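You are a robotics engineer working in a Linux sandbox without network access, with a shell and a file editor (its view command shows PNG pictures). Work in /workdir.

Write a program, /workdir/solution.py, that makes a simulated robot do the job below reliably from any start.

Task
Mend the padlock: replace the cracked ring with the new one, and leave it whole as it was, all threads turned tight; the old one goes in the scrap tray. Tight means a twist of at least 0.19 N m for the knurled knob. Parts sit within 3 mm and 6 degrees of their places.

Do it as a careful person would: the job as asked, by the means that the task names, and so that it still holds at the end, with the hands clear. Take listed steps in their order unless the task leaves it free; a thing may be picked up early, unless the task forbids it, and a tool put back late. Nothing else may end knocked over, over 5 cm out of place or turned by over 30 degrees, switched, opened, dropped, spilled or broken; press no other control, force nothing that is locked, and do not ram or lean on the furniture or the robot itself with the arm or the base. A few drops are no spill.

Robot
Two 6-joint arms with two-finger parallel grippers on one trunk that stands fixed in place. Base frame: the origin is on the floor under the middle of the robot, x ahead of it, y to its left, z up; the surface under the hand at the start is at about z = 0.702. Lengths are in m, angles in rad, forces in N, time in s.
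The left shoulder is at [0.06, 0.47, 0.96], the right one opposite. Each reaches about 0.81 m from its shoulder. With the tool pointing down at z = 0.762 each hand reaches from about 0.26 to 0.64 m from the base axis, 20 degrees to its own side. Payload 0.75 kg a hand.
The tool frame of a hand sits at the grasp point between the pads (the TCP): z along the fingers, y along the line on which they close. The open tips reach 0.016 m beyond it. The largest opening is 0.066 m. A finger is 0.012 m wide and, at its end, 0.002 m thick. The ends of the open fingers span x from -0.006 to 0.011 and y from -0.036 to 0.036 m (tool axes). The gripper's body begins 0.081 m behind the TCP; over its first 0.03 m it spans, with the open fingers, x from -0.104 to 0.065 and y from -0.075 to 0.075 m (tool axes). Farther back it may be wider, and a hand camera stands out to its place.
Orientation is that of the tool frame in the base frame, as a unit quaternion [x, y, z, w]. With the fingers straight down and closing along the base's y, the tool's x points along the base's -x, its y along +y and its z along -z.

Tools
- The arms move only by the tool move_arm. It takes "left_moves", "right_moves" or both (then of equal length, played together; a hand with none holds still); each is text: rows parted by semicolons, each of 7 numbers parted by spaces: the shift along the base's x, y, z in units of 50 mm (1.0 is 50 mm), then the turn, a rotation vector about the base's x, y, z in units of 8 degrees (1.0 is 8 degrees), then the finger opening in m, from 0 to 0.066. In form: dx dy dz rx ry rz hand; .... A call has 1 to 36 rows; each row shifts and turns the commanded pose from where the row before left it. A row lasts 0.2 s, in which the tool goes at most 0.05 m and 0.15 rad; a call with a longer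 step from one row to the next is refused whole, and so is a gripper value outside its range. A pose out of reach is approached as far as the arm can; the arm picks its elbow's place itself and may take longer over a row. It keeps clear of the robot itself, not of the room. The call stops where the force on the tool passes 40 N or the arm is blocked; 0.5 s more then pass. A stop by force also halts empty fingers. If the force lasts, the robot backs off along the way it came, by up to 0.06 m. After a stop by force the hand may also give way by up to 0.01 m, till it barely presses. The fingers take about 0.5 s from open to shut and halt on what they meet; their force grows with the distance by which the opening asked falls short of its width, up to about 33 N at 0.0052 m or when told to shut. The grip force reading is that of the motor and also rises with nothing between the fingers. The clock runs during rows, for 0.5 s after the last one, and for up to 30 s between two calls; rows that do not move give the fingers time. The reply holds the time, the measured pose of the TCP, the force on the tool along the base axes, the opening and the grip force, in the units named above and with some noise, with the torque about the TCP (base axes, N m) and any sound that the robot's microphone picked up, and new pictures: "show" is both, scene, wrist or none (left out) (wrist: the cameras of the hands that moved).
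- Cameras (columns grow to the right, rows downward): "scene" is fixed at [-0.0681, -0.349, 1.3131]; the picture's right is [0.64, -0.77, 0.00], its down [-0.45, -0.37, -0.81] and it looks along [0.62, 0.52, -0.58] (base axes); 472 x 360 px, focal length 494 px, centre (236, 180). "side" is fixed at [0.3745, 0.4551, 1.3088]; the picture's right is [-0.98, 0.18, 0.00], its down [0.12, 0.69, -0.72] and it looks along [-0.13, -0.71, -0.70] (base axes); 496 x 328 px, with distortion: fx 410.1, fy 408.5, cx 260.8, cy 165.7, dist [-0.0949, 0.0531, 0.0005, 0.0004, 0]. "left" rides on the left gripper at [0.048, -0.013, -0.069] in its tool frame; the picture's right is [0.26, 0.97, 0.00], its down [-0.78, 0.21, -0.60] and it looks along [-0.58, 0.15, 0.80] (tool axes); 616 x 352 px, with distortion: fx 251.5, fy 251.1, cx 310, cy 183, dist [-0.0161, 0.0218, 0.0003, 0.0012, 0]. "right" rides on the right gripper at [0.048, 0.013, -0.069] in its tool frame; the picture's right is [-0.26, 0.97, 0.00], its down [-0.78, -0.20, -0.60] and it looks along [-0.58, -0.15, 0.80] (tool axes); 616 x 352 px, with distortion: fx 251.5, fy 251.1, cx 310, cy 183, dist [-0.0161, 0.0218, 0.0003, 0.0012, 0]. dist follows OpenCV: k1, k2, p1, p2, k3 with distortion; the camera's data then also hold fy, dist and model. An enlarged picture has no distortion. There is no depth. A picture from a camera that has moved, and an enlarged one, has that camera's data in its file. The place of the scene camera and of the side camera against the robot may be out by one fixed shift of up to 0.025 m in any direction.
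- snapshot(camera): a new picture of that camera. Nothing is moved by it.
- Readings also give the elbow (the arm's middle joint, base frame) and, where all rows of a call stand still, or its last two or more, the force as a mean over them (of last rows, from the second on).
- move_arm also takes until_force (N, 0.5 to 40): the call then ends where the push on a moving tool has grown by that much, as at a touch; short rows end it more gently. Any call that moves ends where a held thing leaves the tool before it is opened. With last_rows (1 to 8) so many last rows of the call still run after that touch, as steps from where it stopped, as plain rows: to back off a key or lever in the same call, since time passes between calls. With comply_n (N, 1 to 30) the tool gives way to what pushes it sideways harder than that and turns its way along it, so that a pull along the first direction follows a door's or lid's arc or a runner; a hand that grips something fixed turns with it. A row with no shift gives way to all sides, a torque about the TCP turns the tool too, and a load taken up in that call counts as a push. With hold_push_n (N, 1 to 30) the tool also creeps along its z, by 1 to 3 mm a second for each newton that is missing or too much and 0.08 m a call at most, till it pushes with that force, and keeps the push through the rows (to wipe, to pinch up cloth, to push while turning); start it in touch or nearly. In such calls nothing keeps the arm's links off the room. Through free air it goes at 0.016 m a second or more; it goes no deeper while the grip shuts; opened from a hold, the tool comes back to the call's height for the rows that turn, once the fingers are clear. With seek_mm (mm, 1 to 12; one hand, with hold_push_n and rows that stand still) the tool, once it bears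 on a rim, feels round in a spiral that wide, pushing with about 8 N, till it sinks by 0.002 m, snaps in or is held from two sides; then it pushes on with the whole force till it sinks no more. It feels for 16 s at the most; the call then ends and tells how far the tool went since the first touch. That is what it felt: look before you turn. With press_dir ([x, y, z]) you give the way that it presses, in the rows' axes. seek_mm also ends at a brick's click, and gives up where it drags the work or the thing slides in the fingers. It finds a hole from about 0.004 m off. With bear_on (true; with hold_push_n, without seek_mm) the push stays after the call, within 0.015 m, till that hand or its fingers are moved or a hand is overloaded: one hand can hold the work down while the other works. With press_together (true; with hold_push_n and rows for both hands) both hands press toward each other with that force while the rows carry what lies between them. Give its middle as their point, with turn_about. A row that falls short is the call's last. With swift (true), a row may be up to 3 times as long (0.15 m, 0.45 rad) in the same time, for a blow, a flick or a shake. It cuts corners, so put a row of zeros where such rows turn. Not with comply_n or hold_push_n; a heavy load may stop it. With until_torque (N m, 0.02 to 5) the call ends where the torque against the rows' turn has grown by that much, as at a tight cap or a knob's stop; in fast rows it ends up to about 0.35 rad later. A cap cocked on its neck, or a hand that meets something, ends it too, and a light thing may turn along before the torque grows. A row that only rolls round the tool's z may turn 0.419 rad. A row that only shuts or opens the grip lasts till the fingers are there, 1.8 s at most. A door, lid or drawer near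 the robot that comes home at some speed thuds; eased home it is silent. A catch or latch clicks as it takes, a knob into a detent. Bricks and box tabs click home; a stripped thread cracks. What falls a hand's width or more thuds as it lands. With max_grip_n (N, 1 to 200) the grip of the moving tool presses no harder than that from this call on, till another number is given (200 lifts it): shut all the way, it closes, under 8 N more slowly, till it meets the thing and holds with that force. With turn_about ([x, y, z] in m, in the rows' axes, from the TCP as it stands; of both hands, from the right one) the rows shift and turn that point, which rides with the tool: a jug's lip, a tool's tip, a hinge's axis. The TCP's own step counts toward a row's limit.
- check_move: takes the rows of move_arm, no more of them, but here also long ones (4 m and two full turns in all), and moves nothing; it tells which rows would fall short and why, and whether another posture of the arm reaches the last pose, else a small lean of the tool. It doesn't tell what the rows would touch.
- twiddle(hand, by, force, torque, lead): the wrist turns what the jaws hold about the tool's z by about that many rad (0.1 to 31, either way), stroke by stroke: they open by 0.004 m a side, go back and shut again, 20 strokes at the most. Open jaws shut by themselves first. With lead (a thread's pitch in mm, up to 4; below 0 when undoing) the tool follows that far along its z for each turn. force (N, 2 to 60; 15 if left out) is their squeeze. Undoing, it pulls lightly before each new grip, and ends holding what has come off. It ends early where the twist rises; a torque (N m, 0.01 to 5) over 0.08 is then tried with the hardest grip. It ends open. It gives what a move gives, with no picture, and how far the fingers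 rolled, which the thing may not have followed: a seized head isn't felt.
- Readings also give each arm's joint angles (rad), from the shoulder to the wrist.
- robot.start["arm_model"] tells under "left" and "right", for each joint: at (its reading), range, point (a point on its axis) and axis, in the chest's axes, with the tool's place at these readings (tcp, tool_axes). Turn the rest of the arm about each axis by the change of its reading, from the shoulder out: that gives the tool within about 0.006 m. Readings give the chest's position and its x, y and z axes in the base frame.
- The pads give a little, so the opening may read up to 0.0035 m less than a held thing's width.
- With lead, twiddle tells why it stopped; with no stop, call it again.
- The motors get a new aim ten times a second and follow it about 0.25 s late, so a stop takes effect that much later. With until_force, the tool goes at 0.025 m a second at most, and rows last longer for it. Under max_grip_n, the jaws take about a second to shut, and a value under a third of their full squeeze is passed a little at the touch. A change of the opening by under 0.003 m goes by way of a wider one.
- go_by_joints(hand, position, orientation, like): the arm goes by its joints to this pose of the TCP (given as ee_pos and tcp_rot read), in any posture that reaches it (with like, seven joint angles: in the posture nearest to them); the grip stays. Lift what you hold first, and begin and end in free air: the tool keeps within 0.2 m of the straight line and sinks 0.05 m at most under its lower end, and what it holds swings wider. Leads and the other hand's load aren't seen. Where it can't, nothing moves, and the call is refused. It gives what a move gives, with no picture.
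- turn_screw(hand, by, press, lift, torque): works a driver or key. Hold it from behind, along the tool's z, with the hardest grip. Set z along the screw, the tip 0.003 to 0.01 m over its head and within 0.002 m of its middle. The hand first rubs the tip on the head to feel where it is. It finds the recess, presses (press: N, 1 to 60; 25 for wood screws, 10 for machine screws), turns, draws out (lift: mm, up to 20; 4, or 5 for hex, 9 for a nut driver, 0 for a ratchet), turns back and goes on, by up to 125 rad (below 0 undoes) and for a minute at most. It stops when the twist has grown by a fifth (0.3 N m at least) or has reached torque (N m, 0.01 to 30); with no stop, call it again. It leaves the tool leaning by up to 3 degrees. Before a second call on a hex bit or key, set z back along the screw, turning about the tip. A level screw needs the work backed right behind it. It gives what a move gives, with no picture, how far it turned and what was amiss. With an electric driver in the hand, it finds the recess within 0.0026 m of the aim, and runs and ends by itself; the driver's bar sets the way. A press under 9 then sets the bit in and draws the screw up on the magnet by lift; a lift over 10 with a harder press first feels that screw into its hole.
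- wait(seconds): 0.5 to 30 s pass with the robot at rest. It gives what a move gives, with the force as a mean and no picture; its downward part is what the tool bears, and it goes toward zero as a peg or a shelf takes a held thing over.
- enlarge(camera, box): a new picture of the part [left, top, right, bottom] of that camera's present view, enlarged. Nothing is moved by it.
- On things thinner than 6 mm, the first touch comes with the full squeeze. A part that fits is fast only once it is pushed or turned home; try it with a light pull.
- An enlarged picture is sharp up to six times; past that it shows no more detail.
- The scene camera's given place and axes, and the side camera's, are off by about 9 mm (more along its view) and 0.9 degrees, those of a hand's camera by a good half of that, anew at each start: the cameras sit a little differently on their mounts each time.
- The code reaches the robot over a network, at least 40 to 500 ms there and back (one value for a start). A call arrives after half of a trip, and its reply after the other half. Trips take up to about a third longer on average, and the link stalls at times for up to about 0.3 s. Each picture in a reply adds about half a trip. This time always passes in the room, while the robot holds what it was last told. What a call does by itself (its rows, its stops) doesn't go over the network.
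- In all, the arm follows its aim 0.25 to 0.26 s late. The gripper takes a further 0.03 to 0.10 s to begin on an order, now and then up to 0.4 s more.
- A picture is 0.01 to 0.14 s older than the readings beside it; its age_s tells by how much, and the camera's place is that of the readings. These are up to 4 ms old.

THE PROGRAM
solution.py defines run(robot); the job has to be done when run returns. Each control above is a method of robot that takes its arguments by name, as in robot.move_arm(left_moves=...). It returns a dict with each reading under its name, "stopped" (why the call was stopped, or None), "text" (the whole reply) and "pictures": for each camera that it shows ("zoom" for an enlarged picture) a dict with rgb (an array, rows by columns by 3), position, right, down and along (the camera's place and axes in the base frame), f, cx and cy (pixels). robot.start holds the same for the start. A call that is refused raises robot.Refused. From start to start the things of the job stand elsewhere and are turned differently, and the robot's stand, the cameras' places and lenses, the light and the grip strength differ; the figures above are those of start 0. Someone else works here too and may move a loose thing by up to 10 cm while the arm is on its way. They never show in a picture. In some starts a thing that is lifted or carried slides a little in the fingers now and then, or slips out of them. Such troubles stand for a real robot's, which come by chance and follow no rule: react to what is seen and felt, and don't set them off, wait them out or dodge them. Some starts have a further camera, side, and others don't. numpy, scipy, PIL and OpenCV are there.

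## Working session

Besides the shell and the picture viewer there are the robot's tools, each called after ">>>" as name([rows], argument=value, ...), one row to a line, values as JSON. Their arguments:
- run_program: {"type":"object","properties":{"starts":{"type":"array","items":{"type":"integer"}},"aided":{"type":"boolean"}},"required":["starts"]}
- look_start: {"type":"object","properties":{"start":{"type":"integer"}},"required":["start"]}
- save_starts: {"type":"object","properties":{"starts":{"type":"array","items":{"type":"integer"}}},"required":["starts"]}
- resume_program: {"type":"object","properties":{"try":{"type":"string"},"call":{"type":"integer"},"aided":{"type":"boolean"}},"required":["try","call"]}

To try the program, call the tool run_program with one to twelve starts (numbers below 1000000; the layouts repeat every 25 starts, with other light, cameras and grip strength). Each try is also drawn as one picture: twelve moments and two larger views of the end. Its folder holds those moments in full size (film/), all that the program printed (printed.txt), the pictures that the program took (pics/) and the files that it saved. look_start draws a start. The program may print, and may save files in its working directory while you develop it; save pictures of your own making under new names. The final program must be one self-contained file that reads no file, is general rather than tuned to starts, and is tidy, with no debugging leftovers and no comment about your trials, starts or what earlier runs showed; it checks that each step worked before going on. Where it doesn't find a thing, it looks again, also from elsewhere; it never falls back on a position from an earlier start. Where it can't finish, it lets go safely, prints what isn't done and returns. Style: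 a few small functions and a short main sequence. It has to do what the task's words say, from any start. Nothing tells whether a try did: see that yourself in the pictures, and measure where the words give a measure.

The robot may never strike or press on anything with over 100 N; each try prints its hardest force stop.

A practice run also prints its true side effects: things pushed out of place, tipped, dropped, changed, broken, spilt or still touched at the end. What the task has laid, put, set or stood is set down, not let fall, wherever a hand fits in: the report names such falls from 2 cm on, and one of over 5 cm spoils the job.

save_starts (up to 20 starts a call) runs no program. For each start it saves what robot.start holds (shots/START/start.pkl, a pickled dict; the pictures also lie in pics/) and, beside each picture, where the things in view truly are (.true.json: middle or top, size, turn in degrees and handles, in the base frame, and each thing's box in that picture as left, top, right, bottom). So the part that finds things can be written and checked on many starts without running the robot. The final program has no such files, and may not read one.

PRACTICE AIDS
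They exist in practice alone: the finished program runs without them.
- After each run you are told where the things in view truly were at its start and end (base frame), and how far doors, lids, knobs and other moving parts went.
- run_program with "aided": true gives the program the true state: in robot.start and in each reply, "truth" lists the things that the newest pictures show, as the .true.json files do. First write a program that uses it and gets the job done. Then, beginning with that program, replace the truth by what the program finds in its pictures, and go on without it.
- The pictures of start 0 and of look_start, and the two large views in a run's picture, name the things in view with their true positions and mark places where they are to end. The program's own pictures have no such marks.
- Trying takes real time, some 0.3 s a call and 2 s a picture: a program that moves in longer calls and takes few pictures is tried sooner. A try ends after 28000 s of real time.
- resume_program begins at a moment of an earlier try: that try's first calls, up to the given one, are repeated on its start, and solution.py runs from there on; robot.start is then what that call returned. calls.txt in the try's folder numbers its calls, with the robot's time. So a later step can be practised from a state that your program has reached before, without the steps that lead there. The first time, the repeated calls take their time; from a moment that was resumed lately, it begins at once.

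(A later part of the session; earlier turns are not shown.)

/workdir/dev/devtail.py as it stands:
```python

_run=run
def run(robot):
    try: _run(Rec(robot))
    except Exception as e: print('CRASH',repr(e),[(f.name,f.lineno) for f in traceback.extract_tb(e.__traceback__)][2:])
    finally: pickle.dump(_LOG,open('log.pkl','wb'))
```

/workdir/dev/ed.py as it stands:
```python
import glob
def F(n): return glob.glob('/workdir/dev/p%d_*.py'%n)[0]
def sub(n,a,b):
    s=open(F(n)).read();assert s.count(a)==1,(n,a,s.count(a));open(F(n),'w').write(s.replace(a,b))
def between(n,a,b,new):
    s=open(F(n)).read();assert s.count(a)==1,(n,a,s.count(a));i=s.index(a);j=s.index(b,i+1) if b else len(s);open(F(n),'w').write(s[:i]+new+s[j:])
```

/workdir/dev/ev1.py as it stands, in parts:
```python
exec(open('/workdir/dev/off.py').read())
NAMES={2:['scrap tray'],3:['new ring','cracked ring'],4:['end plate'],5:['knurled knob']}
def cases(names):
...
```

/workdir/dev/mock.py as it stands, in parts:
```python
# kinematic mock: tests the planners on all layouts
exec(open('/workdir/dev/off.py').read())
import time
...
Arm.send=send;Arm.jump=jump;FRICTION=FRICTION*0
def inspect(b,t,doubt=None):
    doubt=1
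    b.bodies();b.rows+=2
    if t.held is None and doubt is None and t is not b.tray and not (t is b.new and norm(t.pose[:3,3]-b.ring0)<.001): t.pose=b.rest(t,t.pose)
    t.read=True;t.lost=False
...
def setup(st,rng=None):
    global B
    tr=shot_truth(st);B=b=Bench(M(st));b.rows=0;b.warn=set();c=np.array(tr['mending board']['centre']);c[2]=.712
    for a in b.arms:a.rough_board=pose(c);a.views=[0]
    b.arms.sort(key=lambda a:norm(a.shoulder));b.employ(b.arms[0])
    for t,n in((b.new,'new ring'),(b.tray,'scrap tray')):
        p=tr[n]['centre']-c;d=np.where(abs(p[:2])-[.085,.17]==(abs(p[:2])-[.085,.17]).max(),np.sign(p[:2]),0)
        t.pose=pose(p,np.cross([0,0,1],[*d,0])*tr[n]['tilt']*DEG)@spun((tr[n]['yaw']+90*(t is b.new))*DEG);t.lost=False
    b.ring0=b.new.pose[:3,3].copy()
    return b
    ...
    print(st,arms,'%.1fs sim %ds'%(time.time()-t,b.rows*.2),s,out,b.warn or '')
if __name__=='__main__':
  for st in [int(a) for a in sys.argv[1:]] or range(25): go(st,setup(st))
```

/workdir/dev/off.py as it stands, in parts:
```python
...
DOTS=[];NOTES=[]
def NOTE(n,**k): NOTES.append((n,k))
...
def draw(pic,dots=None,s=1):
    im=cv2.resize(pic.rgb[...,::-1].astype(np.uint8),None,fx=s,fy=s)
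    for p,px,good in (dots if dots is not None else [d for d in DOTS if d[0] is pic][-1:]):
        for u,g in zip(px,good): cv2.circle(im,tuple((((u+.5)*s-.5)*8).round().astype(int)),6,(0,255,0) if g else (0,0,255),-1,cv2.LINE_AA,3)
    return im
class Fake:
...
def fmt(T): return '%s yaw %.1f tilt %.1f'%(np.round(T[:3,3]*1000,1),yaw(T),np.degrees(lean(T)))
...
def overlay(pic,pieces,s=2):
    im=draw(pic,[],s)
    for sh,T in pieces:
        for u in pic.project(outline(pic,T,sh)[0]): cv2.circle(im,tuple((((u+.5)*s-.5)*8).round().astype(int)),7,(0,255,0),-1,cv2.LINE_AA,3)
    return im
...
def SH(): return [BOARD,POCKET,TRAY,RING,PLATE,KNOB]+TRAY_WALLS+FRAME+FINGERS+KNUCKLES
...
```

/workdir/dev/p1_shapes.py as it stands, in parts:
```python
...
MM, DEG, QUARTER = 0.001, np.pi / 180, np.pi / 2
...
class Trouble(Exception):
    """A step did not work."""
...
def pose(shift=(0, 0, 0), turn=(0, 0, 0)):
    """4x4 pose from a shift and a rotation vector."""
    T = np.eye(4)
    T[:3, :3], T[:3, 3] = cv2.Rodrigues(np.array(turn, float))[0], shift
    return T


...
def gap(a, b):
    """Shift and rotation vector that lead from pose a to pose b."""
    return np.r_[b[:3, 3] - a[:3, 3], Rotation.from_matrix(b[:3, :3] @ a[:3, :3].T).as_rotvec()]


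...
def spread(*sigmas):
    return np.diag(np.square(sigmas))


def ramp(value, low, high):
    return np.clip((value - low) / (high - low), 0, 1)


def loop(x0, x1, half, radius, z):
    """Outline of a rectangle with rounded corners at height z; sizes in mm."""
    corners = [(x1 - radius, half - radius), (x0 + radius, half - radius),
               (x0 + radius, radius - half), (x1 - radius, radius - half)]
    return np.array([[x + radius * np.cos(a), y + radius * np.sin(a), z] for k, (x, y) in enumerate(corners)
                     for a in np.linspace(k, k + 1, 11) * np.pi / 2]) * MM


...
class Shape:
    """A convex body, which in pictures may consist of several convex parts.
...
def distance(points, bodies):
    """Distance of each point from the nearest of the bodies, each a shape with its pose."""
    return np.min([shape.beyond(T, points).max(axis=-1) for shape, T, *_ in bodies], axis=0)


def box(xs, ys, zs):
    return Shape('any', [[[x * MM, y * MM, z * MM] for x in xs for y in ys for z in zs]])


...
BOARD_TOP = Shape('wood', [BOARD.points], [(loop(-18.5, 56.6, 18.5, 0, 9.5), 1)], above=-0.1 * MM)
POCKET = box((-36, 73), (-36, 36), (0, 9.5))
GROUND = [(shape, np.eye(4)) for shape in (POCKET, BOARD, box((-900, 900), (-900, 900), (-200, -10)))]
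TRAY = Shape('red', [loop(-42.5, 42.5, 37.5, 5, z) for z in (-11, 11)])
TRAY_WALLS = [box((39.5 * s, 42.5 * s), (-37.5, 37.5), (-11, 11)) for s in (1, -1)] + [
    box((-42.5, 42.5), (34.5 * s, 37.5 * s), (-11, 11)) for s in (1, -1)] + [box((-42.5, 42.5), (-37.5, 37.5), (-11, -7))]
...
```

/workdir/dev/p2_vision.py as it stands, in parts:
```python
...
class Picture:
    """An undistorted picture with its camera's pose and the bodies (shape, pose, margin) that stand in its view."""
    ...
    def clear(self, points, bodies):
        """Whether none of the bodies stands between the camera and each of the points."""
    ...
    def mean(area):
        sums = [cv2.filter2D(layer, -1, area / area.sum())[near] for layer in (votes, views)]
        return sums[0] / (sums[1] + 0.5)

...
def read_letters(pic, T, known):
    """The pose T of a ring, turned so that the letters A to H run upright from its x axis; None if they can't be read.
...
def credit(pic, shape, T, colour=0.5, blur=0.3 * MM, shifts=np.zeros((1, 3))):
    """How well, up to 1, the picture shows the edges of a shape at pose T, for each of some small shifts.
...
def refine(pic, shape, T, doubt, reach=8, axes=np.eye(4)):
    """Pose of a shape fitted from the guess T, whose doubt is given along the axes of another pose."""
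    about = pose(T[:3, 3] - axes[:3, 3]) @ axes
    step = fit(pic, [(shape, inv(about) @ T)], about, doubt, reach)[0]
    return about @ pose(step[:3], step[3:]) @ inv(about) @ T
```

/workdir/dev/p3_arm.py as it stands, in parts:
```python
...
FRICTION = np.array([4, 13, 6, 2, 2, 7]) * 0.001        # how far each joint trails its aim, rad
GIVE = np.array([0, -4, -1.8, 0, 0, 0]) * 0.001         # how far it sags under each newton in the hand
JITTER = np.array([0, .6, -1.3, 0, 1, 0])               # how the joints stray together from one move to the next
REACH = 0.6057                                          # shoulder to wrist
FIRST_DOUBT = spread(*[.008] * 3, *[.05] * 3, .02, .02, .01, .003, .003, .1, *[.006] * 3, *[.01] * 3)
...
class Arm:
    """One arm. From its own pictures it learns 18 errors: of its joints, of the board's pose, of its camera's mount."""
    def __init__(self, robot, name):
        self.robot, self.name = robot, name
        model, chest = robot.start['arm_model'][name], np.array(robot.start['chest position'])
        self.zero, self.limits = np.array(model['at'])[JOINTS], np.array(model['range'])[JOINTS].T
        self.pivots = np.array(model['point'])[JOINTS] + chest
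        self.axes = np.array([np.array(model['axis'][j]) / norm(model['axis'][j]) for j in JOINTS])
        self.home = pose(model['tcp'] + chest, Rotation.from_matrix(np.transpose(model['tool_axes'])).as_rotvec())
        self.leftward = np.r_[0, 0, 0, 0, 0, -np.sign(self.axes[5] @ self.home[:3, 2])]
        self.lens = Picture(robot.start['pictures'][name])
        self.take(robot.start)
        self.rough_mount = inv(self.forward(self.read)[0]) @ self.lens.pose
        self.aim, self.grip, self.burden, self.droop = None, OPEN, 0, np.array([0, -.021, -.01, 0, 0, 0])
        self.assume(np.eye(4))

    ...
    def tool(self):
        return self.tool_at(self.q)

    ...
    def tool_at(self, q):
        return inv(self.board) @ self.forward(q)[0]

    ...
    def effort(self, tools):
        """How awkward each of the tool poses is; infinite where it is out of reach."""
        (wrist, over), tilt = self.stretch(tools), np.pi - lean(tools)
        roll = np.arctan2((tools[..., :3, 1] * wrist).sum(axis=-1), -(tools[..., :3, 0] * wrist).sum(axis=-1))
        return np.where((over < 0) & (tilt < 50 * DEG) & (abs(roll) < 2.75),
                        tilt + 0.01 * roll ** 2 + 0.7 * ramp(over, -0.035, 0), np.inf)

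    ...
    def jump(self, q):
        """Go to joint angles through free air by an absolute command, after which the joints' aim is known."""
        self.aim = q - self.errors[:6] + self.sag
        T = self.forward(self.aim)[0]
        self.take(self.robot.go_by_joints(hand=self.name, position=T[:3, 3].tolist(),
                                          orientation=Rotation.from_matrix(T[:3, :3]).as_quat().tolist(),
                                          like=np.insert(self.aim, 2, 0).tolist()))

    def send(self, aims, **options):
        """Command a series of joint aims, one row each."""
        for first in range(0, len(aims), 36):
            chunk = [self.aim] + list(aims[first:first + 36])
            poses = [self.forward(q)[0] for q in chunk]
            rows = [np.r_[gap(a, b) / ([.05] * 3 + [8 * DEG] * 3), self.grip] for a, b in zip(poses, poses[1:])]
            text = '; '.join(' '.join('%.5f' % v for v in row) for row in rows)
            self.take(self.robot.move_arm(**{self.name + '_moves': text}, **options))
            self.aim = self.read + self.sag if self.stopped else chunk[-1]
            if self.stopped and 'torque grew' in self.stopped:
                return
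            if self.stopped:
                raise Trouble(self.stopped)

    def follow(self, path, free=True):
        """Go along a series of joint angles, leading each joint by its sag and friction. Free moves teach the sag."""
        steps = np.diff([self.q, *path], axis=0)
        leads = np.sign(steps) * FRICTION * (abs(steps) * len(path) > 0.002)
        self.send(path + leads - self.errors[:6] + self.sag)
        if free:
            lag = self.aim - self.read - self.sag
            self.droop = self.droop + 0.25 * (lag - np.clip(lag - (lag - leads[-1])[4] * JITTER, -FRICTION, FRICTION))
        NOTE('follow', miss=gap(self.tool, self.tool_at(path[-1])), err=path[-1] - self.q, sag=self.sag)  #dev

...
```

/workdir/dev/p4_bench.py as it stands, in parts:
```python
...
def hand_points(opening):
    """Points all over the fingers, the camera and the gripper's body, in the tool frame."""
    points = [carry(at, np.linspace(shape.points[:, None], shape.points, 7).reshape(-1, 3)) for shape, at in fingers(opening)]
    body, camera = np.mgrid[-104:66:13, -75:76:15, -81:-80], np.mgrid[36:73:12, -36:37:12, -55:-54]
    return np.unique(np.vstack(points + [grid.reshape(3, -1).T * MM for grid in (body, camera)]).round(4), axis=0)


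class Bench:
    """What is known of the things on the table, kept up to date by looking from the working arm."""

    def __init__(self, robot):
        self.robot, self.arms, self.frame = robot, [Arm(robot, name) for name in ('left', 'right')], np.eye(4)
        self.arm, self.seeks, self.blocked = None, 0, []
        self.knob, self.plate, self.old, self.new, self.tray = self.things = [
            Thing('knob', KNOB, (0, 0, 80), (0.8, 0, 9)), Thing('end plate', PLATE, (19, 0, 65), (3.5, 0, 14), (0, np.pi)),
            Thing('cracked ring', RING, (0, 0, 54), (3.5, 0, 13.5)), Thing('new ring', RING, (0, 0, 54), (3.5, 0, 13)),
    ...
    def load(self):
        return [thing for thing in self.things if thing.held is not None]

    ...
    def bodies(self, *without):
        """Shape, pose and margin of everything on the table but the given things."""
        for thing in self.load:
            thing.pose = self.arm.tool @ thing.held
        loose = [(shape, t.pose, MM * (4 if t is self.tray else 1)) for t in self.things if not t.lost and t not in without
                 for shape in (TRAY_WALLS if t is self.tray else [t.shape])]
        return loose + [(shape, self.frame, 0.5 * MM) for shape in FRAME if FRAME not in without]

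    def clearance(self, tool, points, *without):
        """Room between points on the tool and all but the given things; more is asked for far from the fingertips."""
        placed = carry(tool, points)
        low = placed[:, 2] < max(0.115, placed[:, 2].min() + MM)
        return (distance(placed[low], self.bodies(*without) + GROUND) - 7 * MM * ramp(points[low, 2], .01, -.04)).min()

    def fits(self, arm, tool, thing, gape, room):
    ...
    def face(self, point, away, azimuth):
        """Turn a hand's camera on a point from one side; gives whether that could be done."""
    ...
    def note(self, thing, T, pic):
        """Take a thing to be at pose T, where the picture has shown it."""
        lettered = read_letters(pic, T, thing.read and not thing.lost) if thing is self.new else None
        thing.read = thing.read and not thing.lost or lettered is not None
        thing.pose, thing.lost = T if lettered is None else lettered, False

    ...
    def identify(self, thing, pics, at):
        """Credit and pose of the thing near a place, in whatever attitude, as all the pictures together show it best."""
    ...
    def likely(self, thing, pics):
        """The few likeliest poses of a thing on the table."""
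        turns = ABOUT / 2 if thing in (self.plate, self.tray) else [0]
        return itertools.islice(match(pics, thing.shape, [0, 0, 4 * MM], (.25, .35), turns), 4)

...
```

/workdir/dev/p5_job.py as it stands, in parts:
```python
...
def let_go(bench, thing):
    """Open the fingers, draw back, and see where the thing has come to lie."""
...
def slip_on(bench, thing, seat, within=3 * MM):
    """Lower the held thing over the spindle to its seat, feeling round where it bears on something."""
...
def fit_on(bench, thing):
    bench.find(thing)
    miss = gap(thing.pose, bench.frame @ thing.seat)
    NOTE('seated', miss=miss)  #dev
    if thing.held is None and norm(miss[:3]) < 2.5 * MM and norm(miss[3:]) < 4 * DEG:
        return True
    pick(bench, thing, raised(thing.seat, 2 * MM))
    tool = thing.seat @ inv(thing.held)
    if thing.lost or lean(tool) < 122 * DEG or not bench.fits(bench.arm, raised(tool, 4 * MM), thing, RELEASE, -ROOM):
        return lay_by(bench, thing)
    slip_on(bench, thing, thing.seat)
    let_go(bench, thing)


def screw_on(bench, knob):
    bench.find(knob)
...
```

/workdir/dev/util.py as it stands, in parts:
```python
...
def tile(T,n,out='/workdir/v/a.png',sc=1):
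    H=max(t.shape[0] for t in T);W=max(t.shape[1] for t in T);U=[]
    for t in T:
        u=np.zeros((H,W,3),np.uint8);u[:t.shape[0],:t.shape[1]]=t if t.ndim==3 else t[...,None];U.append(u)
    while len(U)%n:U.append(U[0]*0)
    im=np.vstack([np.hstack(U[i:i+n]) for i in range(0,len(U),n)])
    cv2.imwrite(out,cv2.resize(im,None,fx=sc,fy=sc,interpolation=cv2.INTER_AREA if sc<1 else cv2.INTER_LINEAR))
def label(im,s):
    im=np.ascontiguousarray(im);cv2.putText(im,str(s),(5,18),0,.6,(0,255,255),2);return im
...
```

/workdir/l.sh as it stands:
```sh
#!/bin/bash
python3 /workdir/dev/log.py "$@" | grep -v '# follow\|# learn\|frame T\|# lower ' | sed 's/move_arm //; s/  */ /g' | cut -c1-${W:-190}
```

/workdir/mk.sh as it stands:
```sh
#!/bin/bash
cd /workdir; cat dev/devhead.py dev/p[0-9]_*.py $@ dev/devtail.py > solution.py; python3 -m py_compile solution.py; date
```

View /workdir/v/a.png

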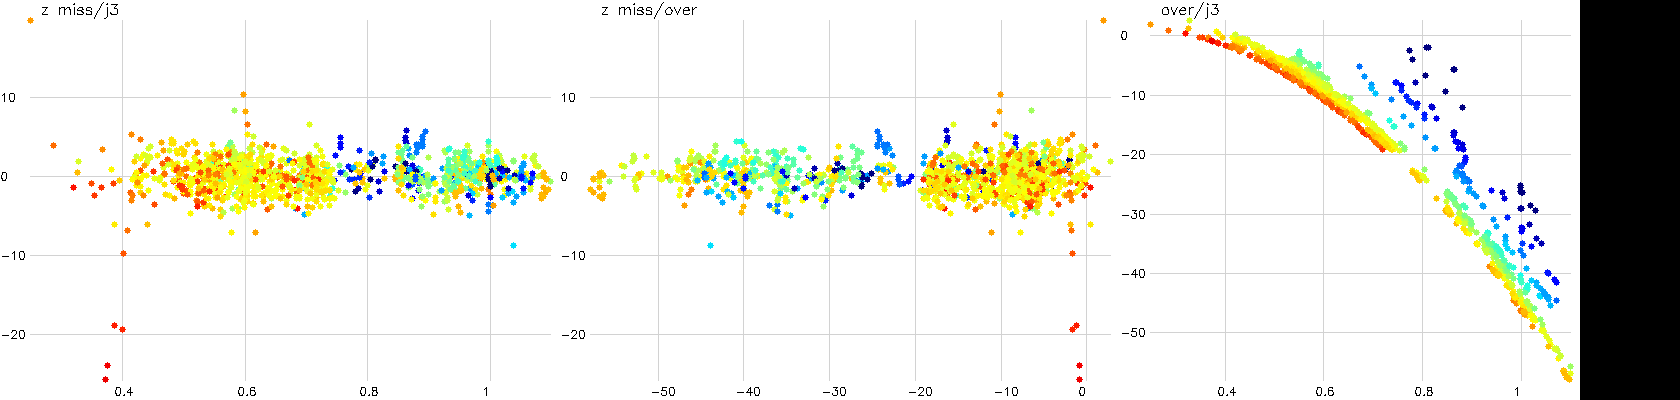

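```bash
cd /workdir && ./l.sh 24.18 0 60 | cut -c1-170; python3 dev/moves.py 24.18 0 200 | grep -i tray | cut -c1-200; grep -h . /dev/null; for s in 8 6 3 20 21 7 24 1; do ./l.sh 24.$s | grep 'letters\|inspect thing=[a-z ]* share' | awk '{printf "%s ", $0}' | sed 's/# letters score=//g; s/# inspect thing=//g; s/flip=//g; s/turn=//g; s/seen=//g' | cut -c1-420; echo; done
```

```text
0 # STEP step=survey thing=
4 # match thing=wood score=0.6557 T=[469.2 -34.5 712. ] yaw 0.0 tilt 0.0
13 # match thing=red score=0.6512 T=[ 0. -116. 4.] yaw -90.0 tilt 0.0
13 # match thing=blue score=0.6073 T=[ 11.1 122.4 4. ] yaw 0.0 tilt 0.0
13 # match thing=red score=0.6269 T=[ 0. -116. 4.] yaw -90.0 tilt 0.0
13 # match thing=blue score=0.619 T=[ 12.7 124. 4. ] yaw 0.0 tilt 0.0
13 # calibrated seen=[np.True_, np.True_, np.True_]
20 # inspect thing=scrap tray share=0.7059 T=[ 7. -118.7 2.8] yaw 0.3 tilt 1.5
30 # calibrated seen=[np.True_, np.True_, np.True_]
39 # inspect thing=new ring share=0.9228 T=[ 13.6 122.5 9. ] yaw -88.3 tilt 0.7
39 # letters score=0.8122 flip=0 turn=-159 seen=0.2415
39 # STEP step=set_aside thing=knob
45 # inspect thing=knob step=[-0.2 0. 1. ][ 0. -0. -0.] share=0.6785 T=[-0.2 0. 81. ] yaw -0.0 tilt 0.0
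45 # settle miss=[ 1.6 0.9 -0. ][ 0.2 -0.1 -0. ]
45 # settle miss=[ 1.6 0.9 -27.2][ 0.2 -0.1 -0. ]
46 # settle miss=[-0.4 -1. -0. ][ 0.1 -0.1 -0. ]
47 # closed miss=[-0.1 -0.2 4.1][ 0.1 -0. -0. ] opening=0.0252
47 # TROUBLE why=the fingers did not meet the knob squarely
47 # STEP step=set_aside thing=knob
53 # inspect thing=knob step=[-0.1 0. 0.1][-0. -0. -0.] share=0.6991 T=[-0.3 0. 81.1] yaw -0.0 tilt 0.0
53 # settle miss=[ 2.3 2.1 -10.5][-0.3 0.3 0. ]
54 # settle miss=[1.2 1.1 0. ][ 0.1 -0.1 0.1]
54 # settle miss=[ 1.2 1.1 -23.2][ 0.1 -0.1 0.1]
55 # settle miss=[1.2 0.6 0. ][-0. -0.1 -0.1]
56 # settle miss=[ 0.4 0.2 -0. ][-0.2 0.1 0.2]
57 # closed miss=[ 0.1 0.1 -1. ][-0.1 0.2 0.2] opening=0.0252
58 # loosen twist=-0.1114 step=[0.2 0.3 0.1][ 0. -0.1 22.5]
20   inspect scrap tray 0.71 [   7.  -118.7    2.8] tilt 2
172 end plate [-59 -69   4 180   0]; scrap tray [  10 -117   11  -95    0]
188   inspect scrap tray 0.30 [  11.1 -118.3    2.7] tilt 2
188 # the scrap tray is not where it should be
197   inspect scrap tray 0.83 [   7.5 -116.8   11. ] tilt 0
200   inspect scrap tray 0.84 [  10.2 -116.9   10.9] tilt 0
20 scrap tray share=0.819 T=[ 22. -98.9 11. ] yaw -53.8 tilt 0.0 39 new ring share=0.9104 T=[-66.5 133.5 6. ] yaw -42.0 tilt 0.0 39 0.8118 0 -135 0.3257 189 0.8522 0 1 0.3704 195 0.5591 0 0 0.36 205 0.8516 0 1 0.3736 208 0.9526 0 0 0.2506 215 0.9132 0 1 0.2961 218 0.7903 0 1 0.294 232 0.8859 0 0 0.2748 

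19 scrap tray share=0.8329 T=[-54.4 78.1 11. ] yaw 90.4 tilt 0.0 28 new ring share=0.9261 T=[-98. 225.9 -4. ] yaw 45.6 tilt 0.0 28 0.7294 0 38 0.2946 183 0.8704 0 0 0.2411 189 0.8873 0 0 0.2854 192 0.7842 0 -12 0.2843 206 0.8954 0 0 0.2521 

19 scrap tray share=0.8262 T=[ 0.1 -115.5 11. ] yaw -89.8 tilt 0.0 28 new ring share=0.8994 T=[ 68.8 115.4 6. ] yaw -126.7 tilt 0.0 28 0.7735 0 -133 0.321 174 0.9645 0 0 0.212 181 0.9334 0 0 0.254 184 0.8174 0 -12 0.2524 200 0.9113 0 0 0.1814 

29 scrap tray share=0.8215 T=[ 1.7 -116.8 11. ] yaw -89.9 tilt 0.0 42 new ring share=0.8987 T=[ 6.8 177.2 3.9] yaw 39.8 tilt 29.9 42 0.7611 0 -88 0.3907 184 0.9678 0 -1 0.274 192 0.9056 0 -1 0.1926 195 0.7492 0 0 0.1832 214 0.12 0 19 0.02192 

29 scrap tray share=0.8114 T=[ 0. -116. 11.] yaw -90.1 tilt 0.0 42 new ring share=0.8893 T=[-92.2 62.1 3.1] yaw -130.2 tilt 29.0 42 0.7075 0 173 0.3833 184 0.12 0 19 0 192 0.6663 0 -1 0.306 195 0.8612 0 0 0.3097 210 0.9273 0 1 0.3027 

19 scrap tray share=0.8309 T=[ 0.1 -114.6 11. ] yaw -90.1 tilt 0.0 28 new ring share=0.9216 T=[-123.7 -52. -4. ] yaw -173.7 tilt 0.0 28 0.7319 0 135 0.196 161 0.587 0 -2 0.1324 168 0.7417 0 -90 0.2341 171 0.6895 0 0 0.2244 188 0.7638 0 -1 0.1679 

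19 scrap tray share=0.7296 T=[ 55.4 -83.9 11. ] yaw 0.4 tilt 0.0 28 new ring share=0.9226 T=[-130.1 80.6 -4. ] yaw -1.3 tilt 180.0 28 0.7268 1 99 0.3251 164 0.7694 0 1 0.197 173 0.8956 0 0 0.2649 176 0.8119 0 0 0.2683 195 0.85 0 0 0.2254 

19 scrap tray share=0.8378 T=[-106.5 62.8 6.9] yaw -83.3 tilt 9.4 28 new ring share=0.9089 T=[-65.2 -62. 6. ] yaw -179.0 tilt 0.0 28 0 1 179 0.0009921 184 0 1 179 0.02411 192 0.7548 0 -8 0.1919 195 0.715 0 0 0.1931 210 0.9851 0 1 0.1118 
```

```bash
cd /workdir && export OMP_NUM_THREADS=1 OPENBLAS_NUM_THREADS=1 && cat > /tmp/e.py <<'E'
exec(open('dev/ed.py').read())
between(1,'POCKET = ','TRAY = ','''POCKET = box((-36, 73), (-36, 36), (-200, 9.5))
GROUND = [(shape, np.eye(4)) for shape in (POCKET, box((-85, 85), (-170, 170), (-200, 0)), box((-900, 900), (-900, 900), (-200, -10)))]
SHELF = [(box((168, 900), (-900, 900), (90, 260)), np.eye(4))]
''')
between(4,'    body, camera = np.mgrid','class Bench','''    blocks = (np.mgrid[-52:66:13, -75:76:15, -111:-80:30], np.mgrid[-106:-60:14, -30:31:15, -141:-80:60],
              np.mgrid[-40:41:80, -40:41:80, -240:-139:50], np.mgrid[36:73:12, -36:37:12, -55:-54])
    return np.unique(np.vstack(points + [grid.reshape(3, -1).T * MM for grid in blocks]).round(4), axis=0)


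''')
sub(4,"the fingers, the camera and the gripper's body,","the fingers, the gripper's body, the box on its back, the wrist and the camera,")
sub(4,'''        return (distance(placed[low], self.bodies(*without) + GROUND) - 7 * MM * ramp(points[low, 2], .01, -.04)).min()
''','''        room = distance(placed[low], self.bodies(*without) + GROUND) - 7 * MM * ramp(points[low, 2], .01, -.04)
        return min(room.min(), distance(placed, SHELF).min())
''')
between(4,'        lettered = read_letters','    def inspect','''        lettered = read_letters(pic, T, not thing.lost) if thing is self.new else None
        thing.pose, thing.read, thing.lost = T if lettered is None else lettered, lettered is not None, False

''')
sub(5,'''    slip_on(bench, thing, thing.seat)
    let_go(bench, thing)
''','''    slip_on(bench, thing, thing.seat)
    let_go(bench, thing)
    if thing is bench.new and not thing.read and bench.face(thing.pose[:3, 3], 0.05, np.pi):
        bench.inspect(thing)
''')
sub(3,'REACH = 0.6057                                          # shoulder to wrist','REACH = 0.6032                                          # shoulder to wrist')
sub(3,'0.7 * ramp(over, -0.035, 0), np.inf)','0.6 * ramp(over, -0.033, 0) + 0.3 * ramp(over, -0.006, 0), np.inf)')
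sub(3,'GIVE = np','DROOP = np.array([0, -21, -10, 0, 0, 0]) * 0.001        # about how far it sags under the arm\'s weight\nGIVE = np')
sub(3,'# how far it sags under each newton','# and under each newton')
sub(3,'OPEN, 0, np.array([0, -.021, -.01, 0, 0, 0])','OPEN, 0, DROOP')
sub(3,'''        for first in range(0, len(aims), 36):
            chunk = [self.aim] + list(aims[first:first + 36])''','''        aims = [*np.linspace(self.aim, aims[0], int(abs(aims[0] - self.aim)[:5].sum() / 0.07) + 2)[1:-1], *aims]
        for first in range(0, len(aims), 36):
            chunk = [self.aim] + aims[first:first + 36]''')
between(3,'''        if free:
            lag =''',"        NOTE('follow'",'''        if free and norm(gap(self.tool, self.tool_at(path[-1]))[:3]) > 0.025:
            raise Trouble('the %s arm is held up' % self.name)
        if free:
            lag = self.aim - self.read - self.sag
            lag -= np.clip(lag - (lag - leads[-1])[4] * JITTER, -FRICTION, FRICTION)
            self.droop = np.clip(self.droop + lag / 4, DROOP - 0.012, DROOP + 0.012)
''')
E
python3 /tmp/e.py
cat > dev/sk.py <<'E'
# rerun identify on logged seeks: sk.py RUN.START[:call] ...
exec(open('/workdir/dev/off.py').read())
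import time
def unp(d):
    if d is None: return None
    p=Picture.__new__(Picture);p.__dict__.update(d);p.rgb=d['rgb'].astype('f');p.earlier=unp(d['earlier']);p.bodies=[(SH()[i],T,m) for i,T,m in d['bodies']];return p
def seeks(name):
    L=load(name,True);b=Bench(Fake(L[0][2]));c=L[0][1].get('first',0);tr={t['name']:t for t in L[0][2].get('truth') or []}
    for n,k,r in L[1:]:
        if n not in('note','dots','dots0'): c+=1;tr.update({t['name']:t for t in r.get('truth') or []})
        if n=='dots0' and 'seek' in k:
            for t,d in zip(b.things,k['things']): t.__dict__.update(d);t.held=None
            b.frame=k['frame'];th=[t for t in b.things if t.name==k['seek']][0];t=tr.get(th.name.replace('knob','knurled knob'))
            yield c,b,th,[unp(p) for p in k['pics']],k['at'],t and ((t['centre']-np.r_[tr['mending board']['centre'][:2],.712])*1000).round().tolist()+[t['yaw'],t['tilt']]
if __name__=='__main__':
  I=[]
  for a in sys.argv[1:]:
    if a[0]=='-': continue
    name,*cs=a.split(':')
    for c,b,th,pics,at,t in seeks(name):
        if cs and str(c) not in cs[0].split(','): continue
        if at is None:
            NOTES.clear();list(b.likely(th,pics));print(name,c,th.name,'match',[(round(float(k['score']),2),(k['T'][:2,3]*1000).round().tolist()) for n,k in NOTES],'|',t)
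            if '-p' in sys.argv: I+=[draw(p,[]) for p in pics]
            continue
        t0=time.time();s,T=b.identify(th,pics,at);DOTS.clear()
        print(name,c,th.name,len(pics),'at',(at*1000).round(),'%.2f'%s,fmt(T),'|',t,'%.0fs'%(time.time()-t0))
        if '-p' in sys.argv: I+=[label(overlay(p,[(th.shape,T)],1),'%s %d'%(name,c)) for p in pics]
  if I: tile(I,3)
E
python3 dev/sk.py 24.18:20 24.23 24.24:19 -p & python3 dev/mock.py 6 8 11 18 20 23 22 1 2>&1 | cut -c1-200 | tail -20; wait
```

```text
24.18 20 scrap tray 3 at [   0. -116.   11.] 0.55 [   0.6 -114.5   11. ] yaw 89.8 tilt 0.0 | [0.0, -115.0, 11.0, -90.0, 0] 4s
24.23 29 scrap tray 3 at [-68. 135.  11.] 0.79 [-60.1 134.5  11. ] yaw -2.5 tilt 0.0 | [-60.0, 133.0, 11.0, -2.0, 0] 4s
24.24 19 scrap tray 3 at [ 70. -87.  11.] 0.73 [ 56.1 -85.7  11. ] yaw 0.4 tilt 0.0 | [55.0, -85.0, 11.0, -180.0, 0] 3s
6 llllll 7.3s sim 368s s(30,130) p(19,0)/15 s(30,80)/15 p(0,0)/10 s(-55,79)/10 p(-98,226)/5 p(30,79)/10 p(30,129)  
8 rrrrrr 7.0s sim 408s s(-50,-130) p(19,0)/10 s(-60,-50)/5 p(0,0)/5 s(21,-96)/5 p(-66,133)/30 s(-60,20)/30 p(-59,20) p(-59,-49)/15 p(-49,-129)  
11 llllll 9.1s sim 408s s(10,70) p(19,0)/10 s(-50,-70)/10 p(0,0)/5 s(-8,133)/5 p(98,-41)/39 s(-60,9)/45 p(-60,9) p(-49,-70)/15 p(10,69)  
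18 rrrlrr 6.3s sim 386s s(-60,-20) p(19,0)/15 s(-50,70)/15 p(0,0)/5 s(0,-115)/5 p(12,124)/25 p(-49,70)/15 p(-59,-19)  
20 llllll 5.5s sim 379s s(0,80) p(19,0)/15 s(-50,110)/15 p(0,0)/10 s(0,-115)/30 p(7,176)/34 p(-49,109)/5 p(0,79)  
23 llllll 5.4s sim 372s s(20,80) p(19,0)/10 s(40,130)/10 p(0,0)/10 s(-60,133)/10 p(98,50)/12 p(40,129)/10 p(20,79)  
22 llllll 6.4s sim 370s s(0,80) p(19,0)/10 s(-30,130)/10 p(0,0)/10 s(-101,23)/10 p(47,112)/5 p(-29,129)/5 p(0,79)  
1 lllrll 7.0s sim 378s s(0,80) p(19,0)/10 s(20,130)/10 p(0,0)/10 s(-106,63)/10 p(-65,-62)/5 p(20,129)/10 p(0,79)  
```

View /workdir/v/a.png

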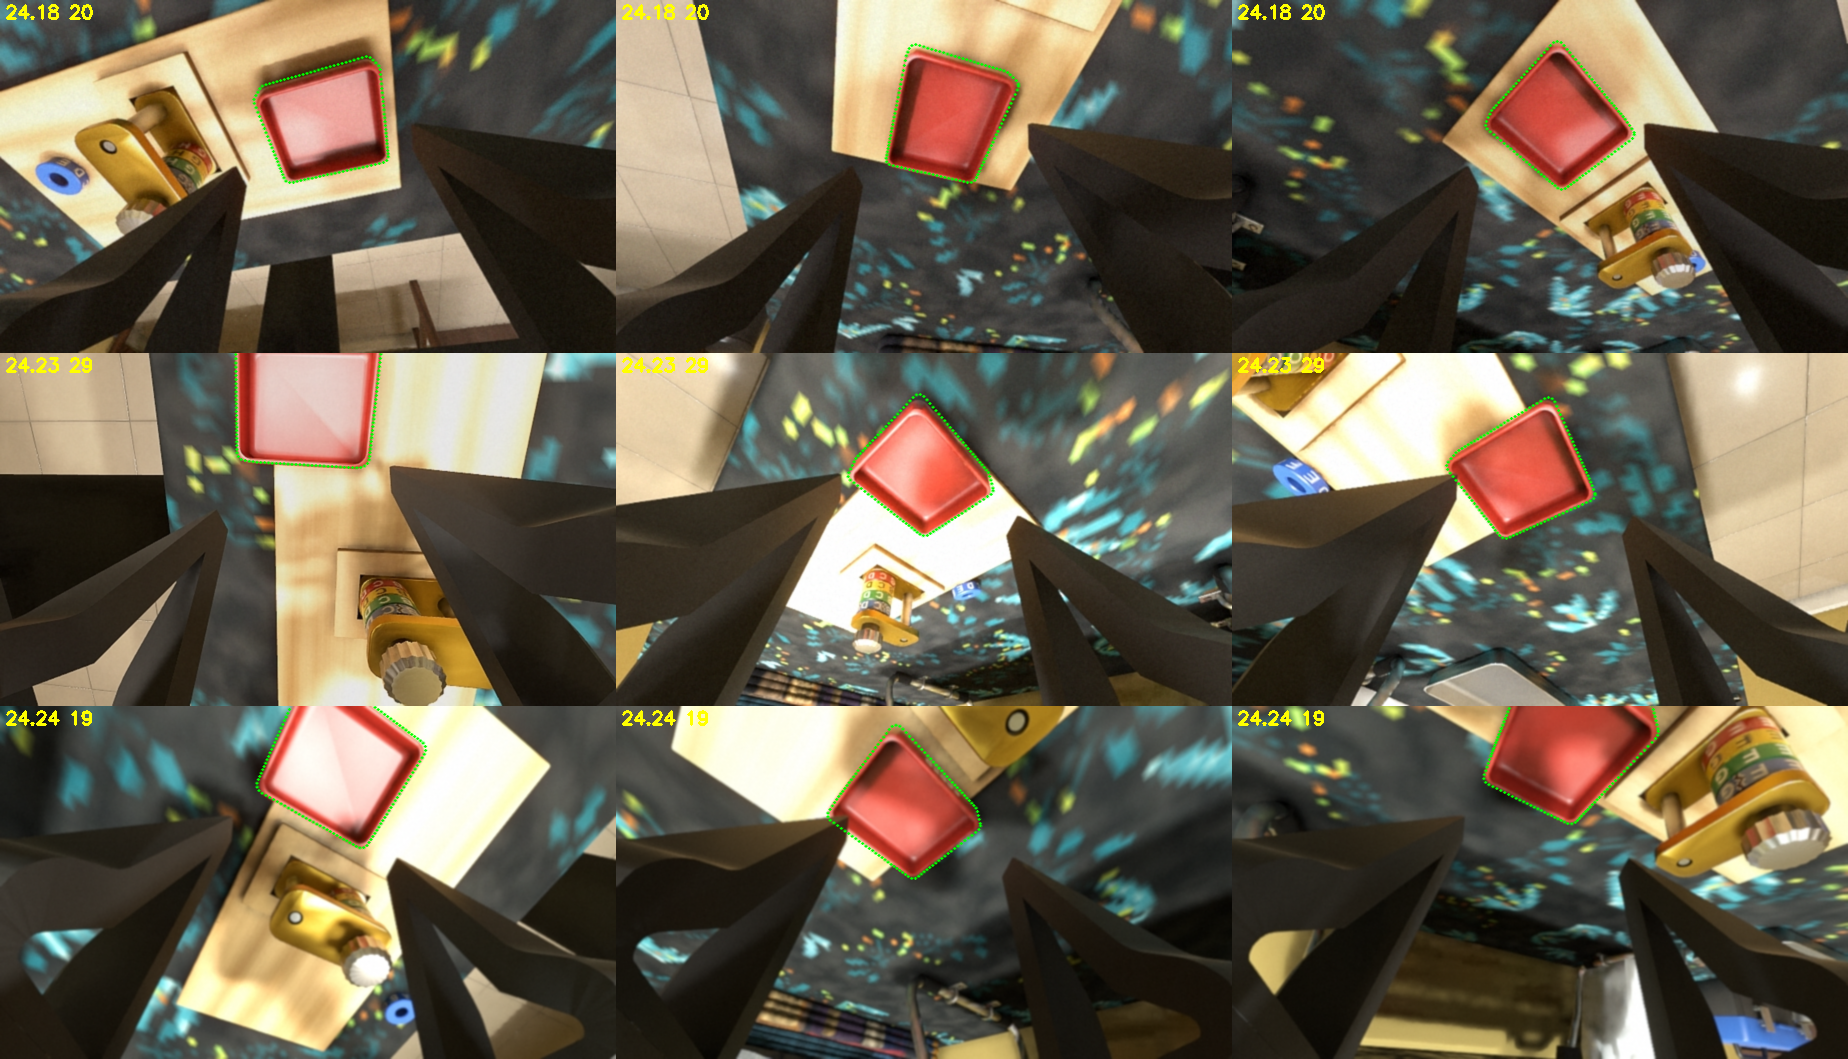

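```bash
cd /workdir && export OMP_NUM_THREADS=1 OPENBLAS_NUM_THREADS=1 && cat > /tmp/t.py <<'E'
__name__='x'
exec(open('/workdir/dev/sk.py').read())
V=[]
for s in (8,18,6,3,20,21,7,24,23):
    for c,b,th,pics,at,t in seeks('24.%d'%s):
        if th is b.tray and at is not None:
            T=pose(np.array(t[:3])/1000,[0,0,t[3]*DEG]);V+=[(p,T) for p in pics];break
def mk(x): return Shape('red',[loop(-x[0]+x[2],x[0]-x[2],x[1]-x[2],x[3],x[5]),loop(-x[0],x[0],x[1],x[3],x[4])])
D=spread(.002,.002,.0003,.003,.003,.02)
def score(x):
    sh=mk(x);r=np.mean([credit(p,sh,refine(p,sh,T,D,3),0)[0] for p,T in V]);DOTS.clear();return r
x=np.array([42.5,37.5,0,5,11,-11.]);best=score(x);print(best)
for step in (1,1,1,.5,.5):
    for d in list(np.eye(6))+[np.r_[1,1,0,0,0,0]]:
        for sg in(1,-1):
            s=score(x+sg*step*d)
            if s>best: best=s;x=x+sg*step*d;break
    print(x,best)
E
python3 /tmp/t.py
```

```text
0.7855530839768649
[ 41.5  36.5   0.    5.   10.  -10. ] 0.8381741797076369
[41.5 36.5  0.   6.   9.  -9. ] 0.8526042120880051
[41.5 36.5  0.   6.   9.  -9. ] 0.8526042120880051
[41.5 36.5  0.   6.   9.  -9. ] 0.8526042120880051
[41.5 36.5  0.   6.   9.  -9. ] 0.8526042120880051
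```

```bash
cd /workdir && cat > /tmp/e.py <<'E'
exec(open('dev/ed.py').read())
sub(1,"for z in (-11, 11)])\nTRAY_WALLS","for z in (-11, 11)],\n             parts=[Shape('red', [loop(-41.5, 41.5, 36.5, 6, z) for z in (-9, 9)])])\nTRAY_WALLS")
E
python3 /tmp/e.py
cat > dev/x6.py <<'E'
# practice only: drop the load at random moments
import sys as _s
_send=Arm.send;_init=Bench.__init__;_D={'n':0}
def _i(b,r):
    _init(b,r);_D['b']=b;_D['rng']=np.random.default_rng(int(abs(r.start['left_ee_pos'][0]*1e4+r.start['right_ee_pos'][1]*1e6))+SEED)
Bench.__init__=_i
def _sd(a,aims,**o):
    b=_D['b'];f=_s._getframe();names=[]
    while f: names.append(f.f_code.co_name);f=f.f_back
    if b.load and _D['n']<DROPS and ('travel' in names or 'lift' in names) and _D['rng'].random()<len(aims)/RATE*(.5 if b.load[0] is b.plate else 1):
        _D['n']+=1;k=_D['rng'].integers(1,len(aims)+1);_send(a,aims[:k]);a.grip=a.opening+.008;_send(a,[a.aim]);a.grip=0;_send(a,[a.aim]);a.aim=a.read+a.sag;a.jump(a.q)
        raise Trouble('DROPPED %s at %s'%(b.load[0].name,(a.tool[:3,3]*1000).round()))
    _send(a,aims,**o)
Arm.send=_sd
SEED=0;DROPS=2;RATE=70
E
./mk.sh dev/x6.py
```

```text
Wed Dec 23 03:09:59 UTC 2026
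```

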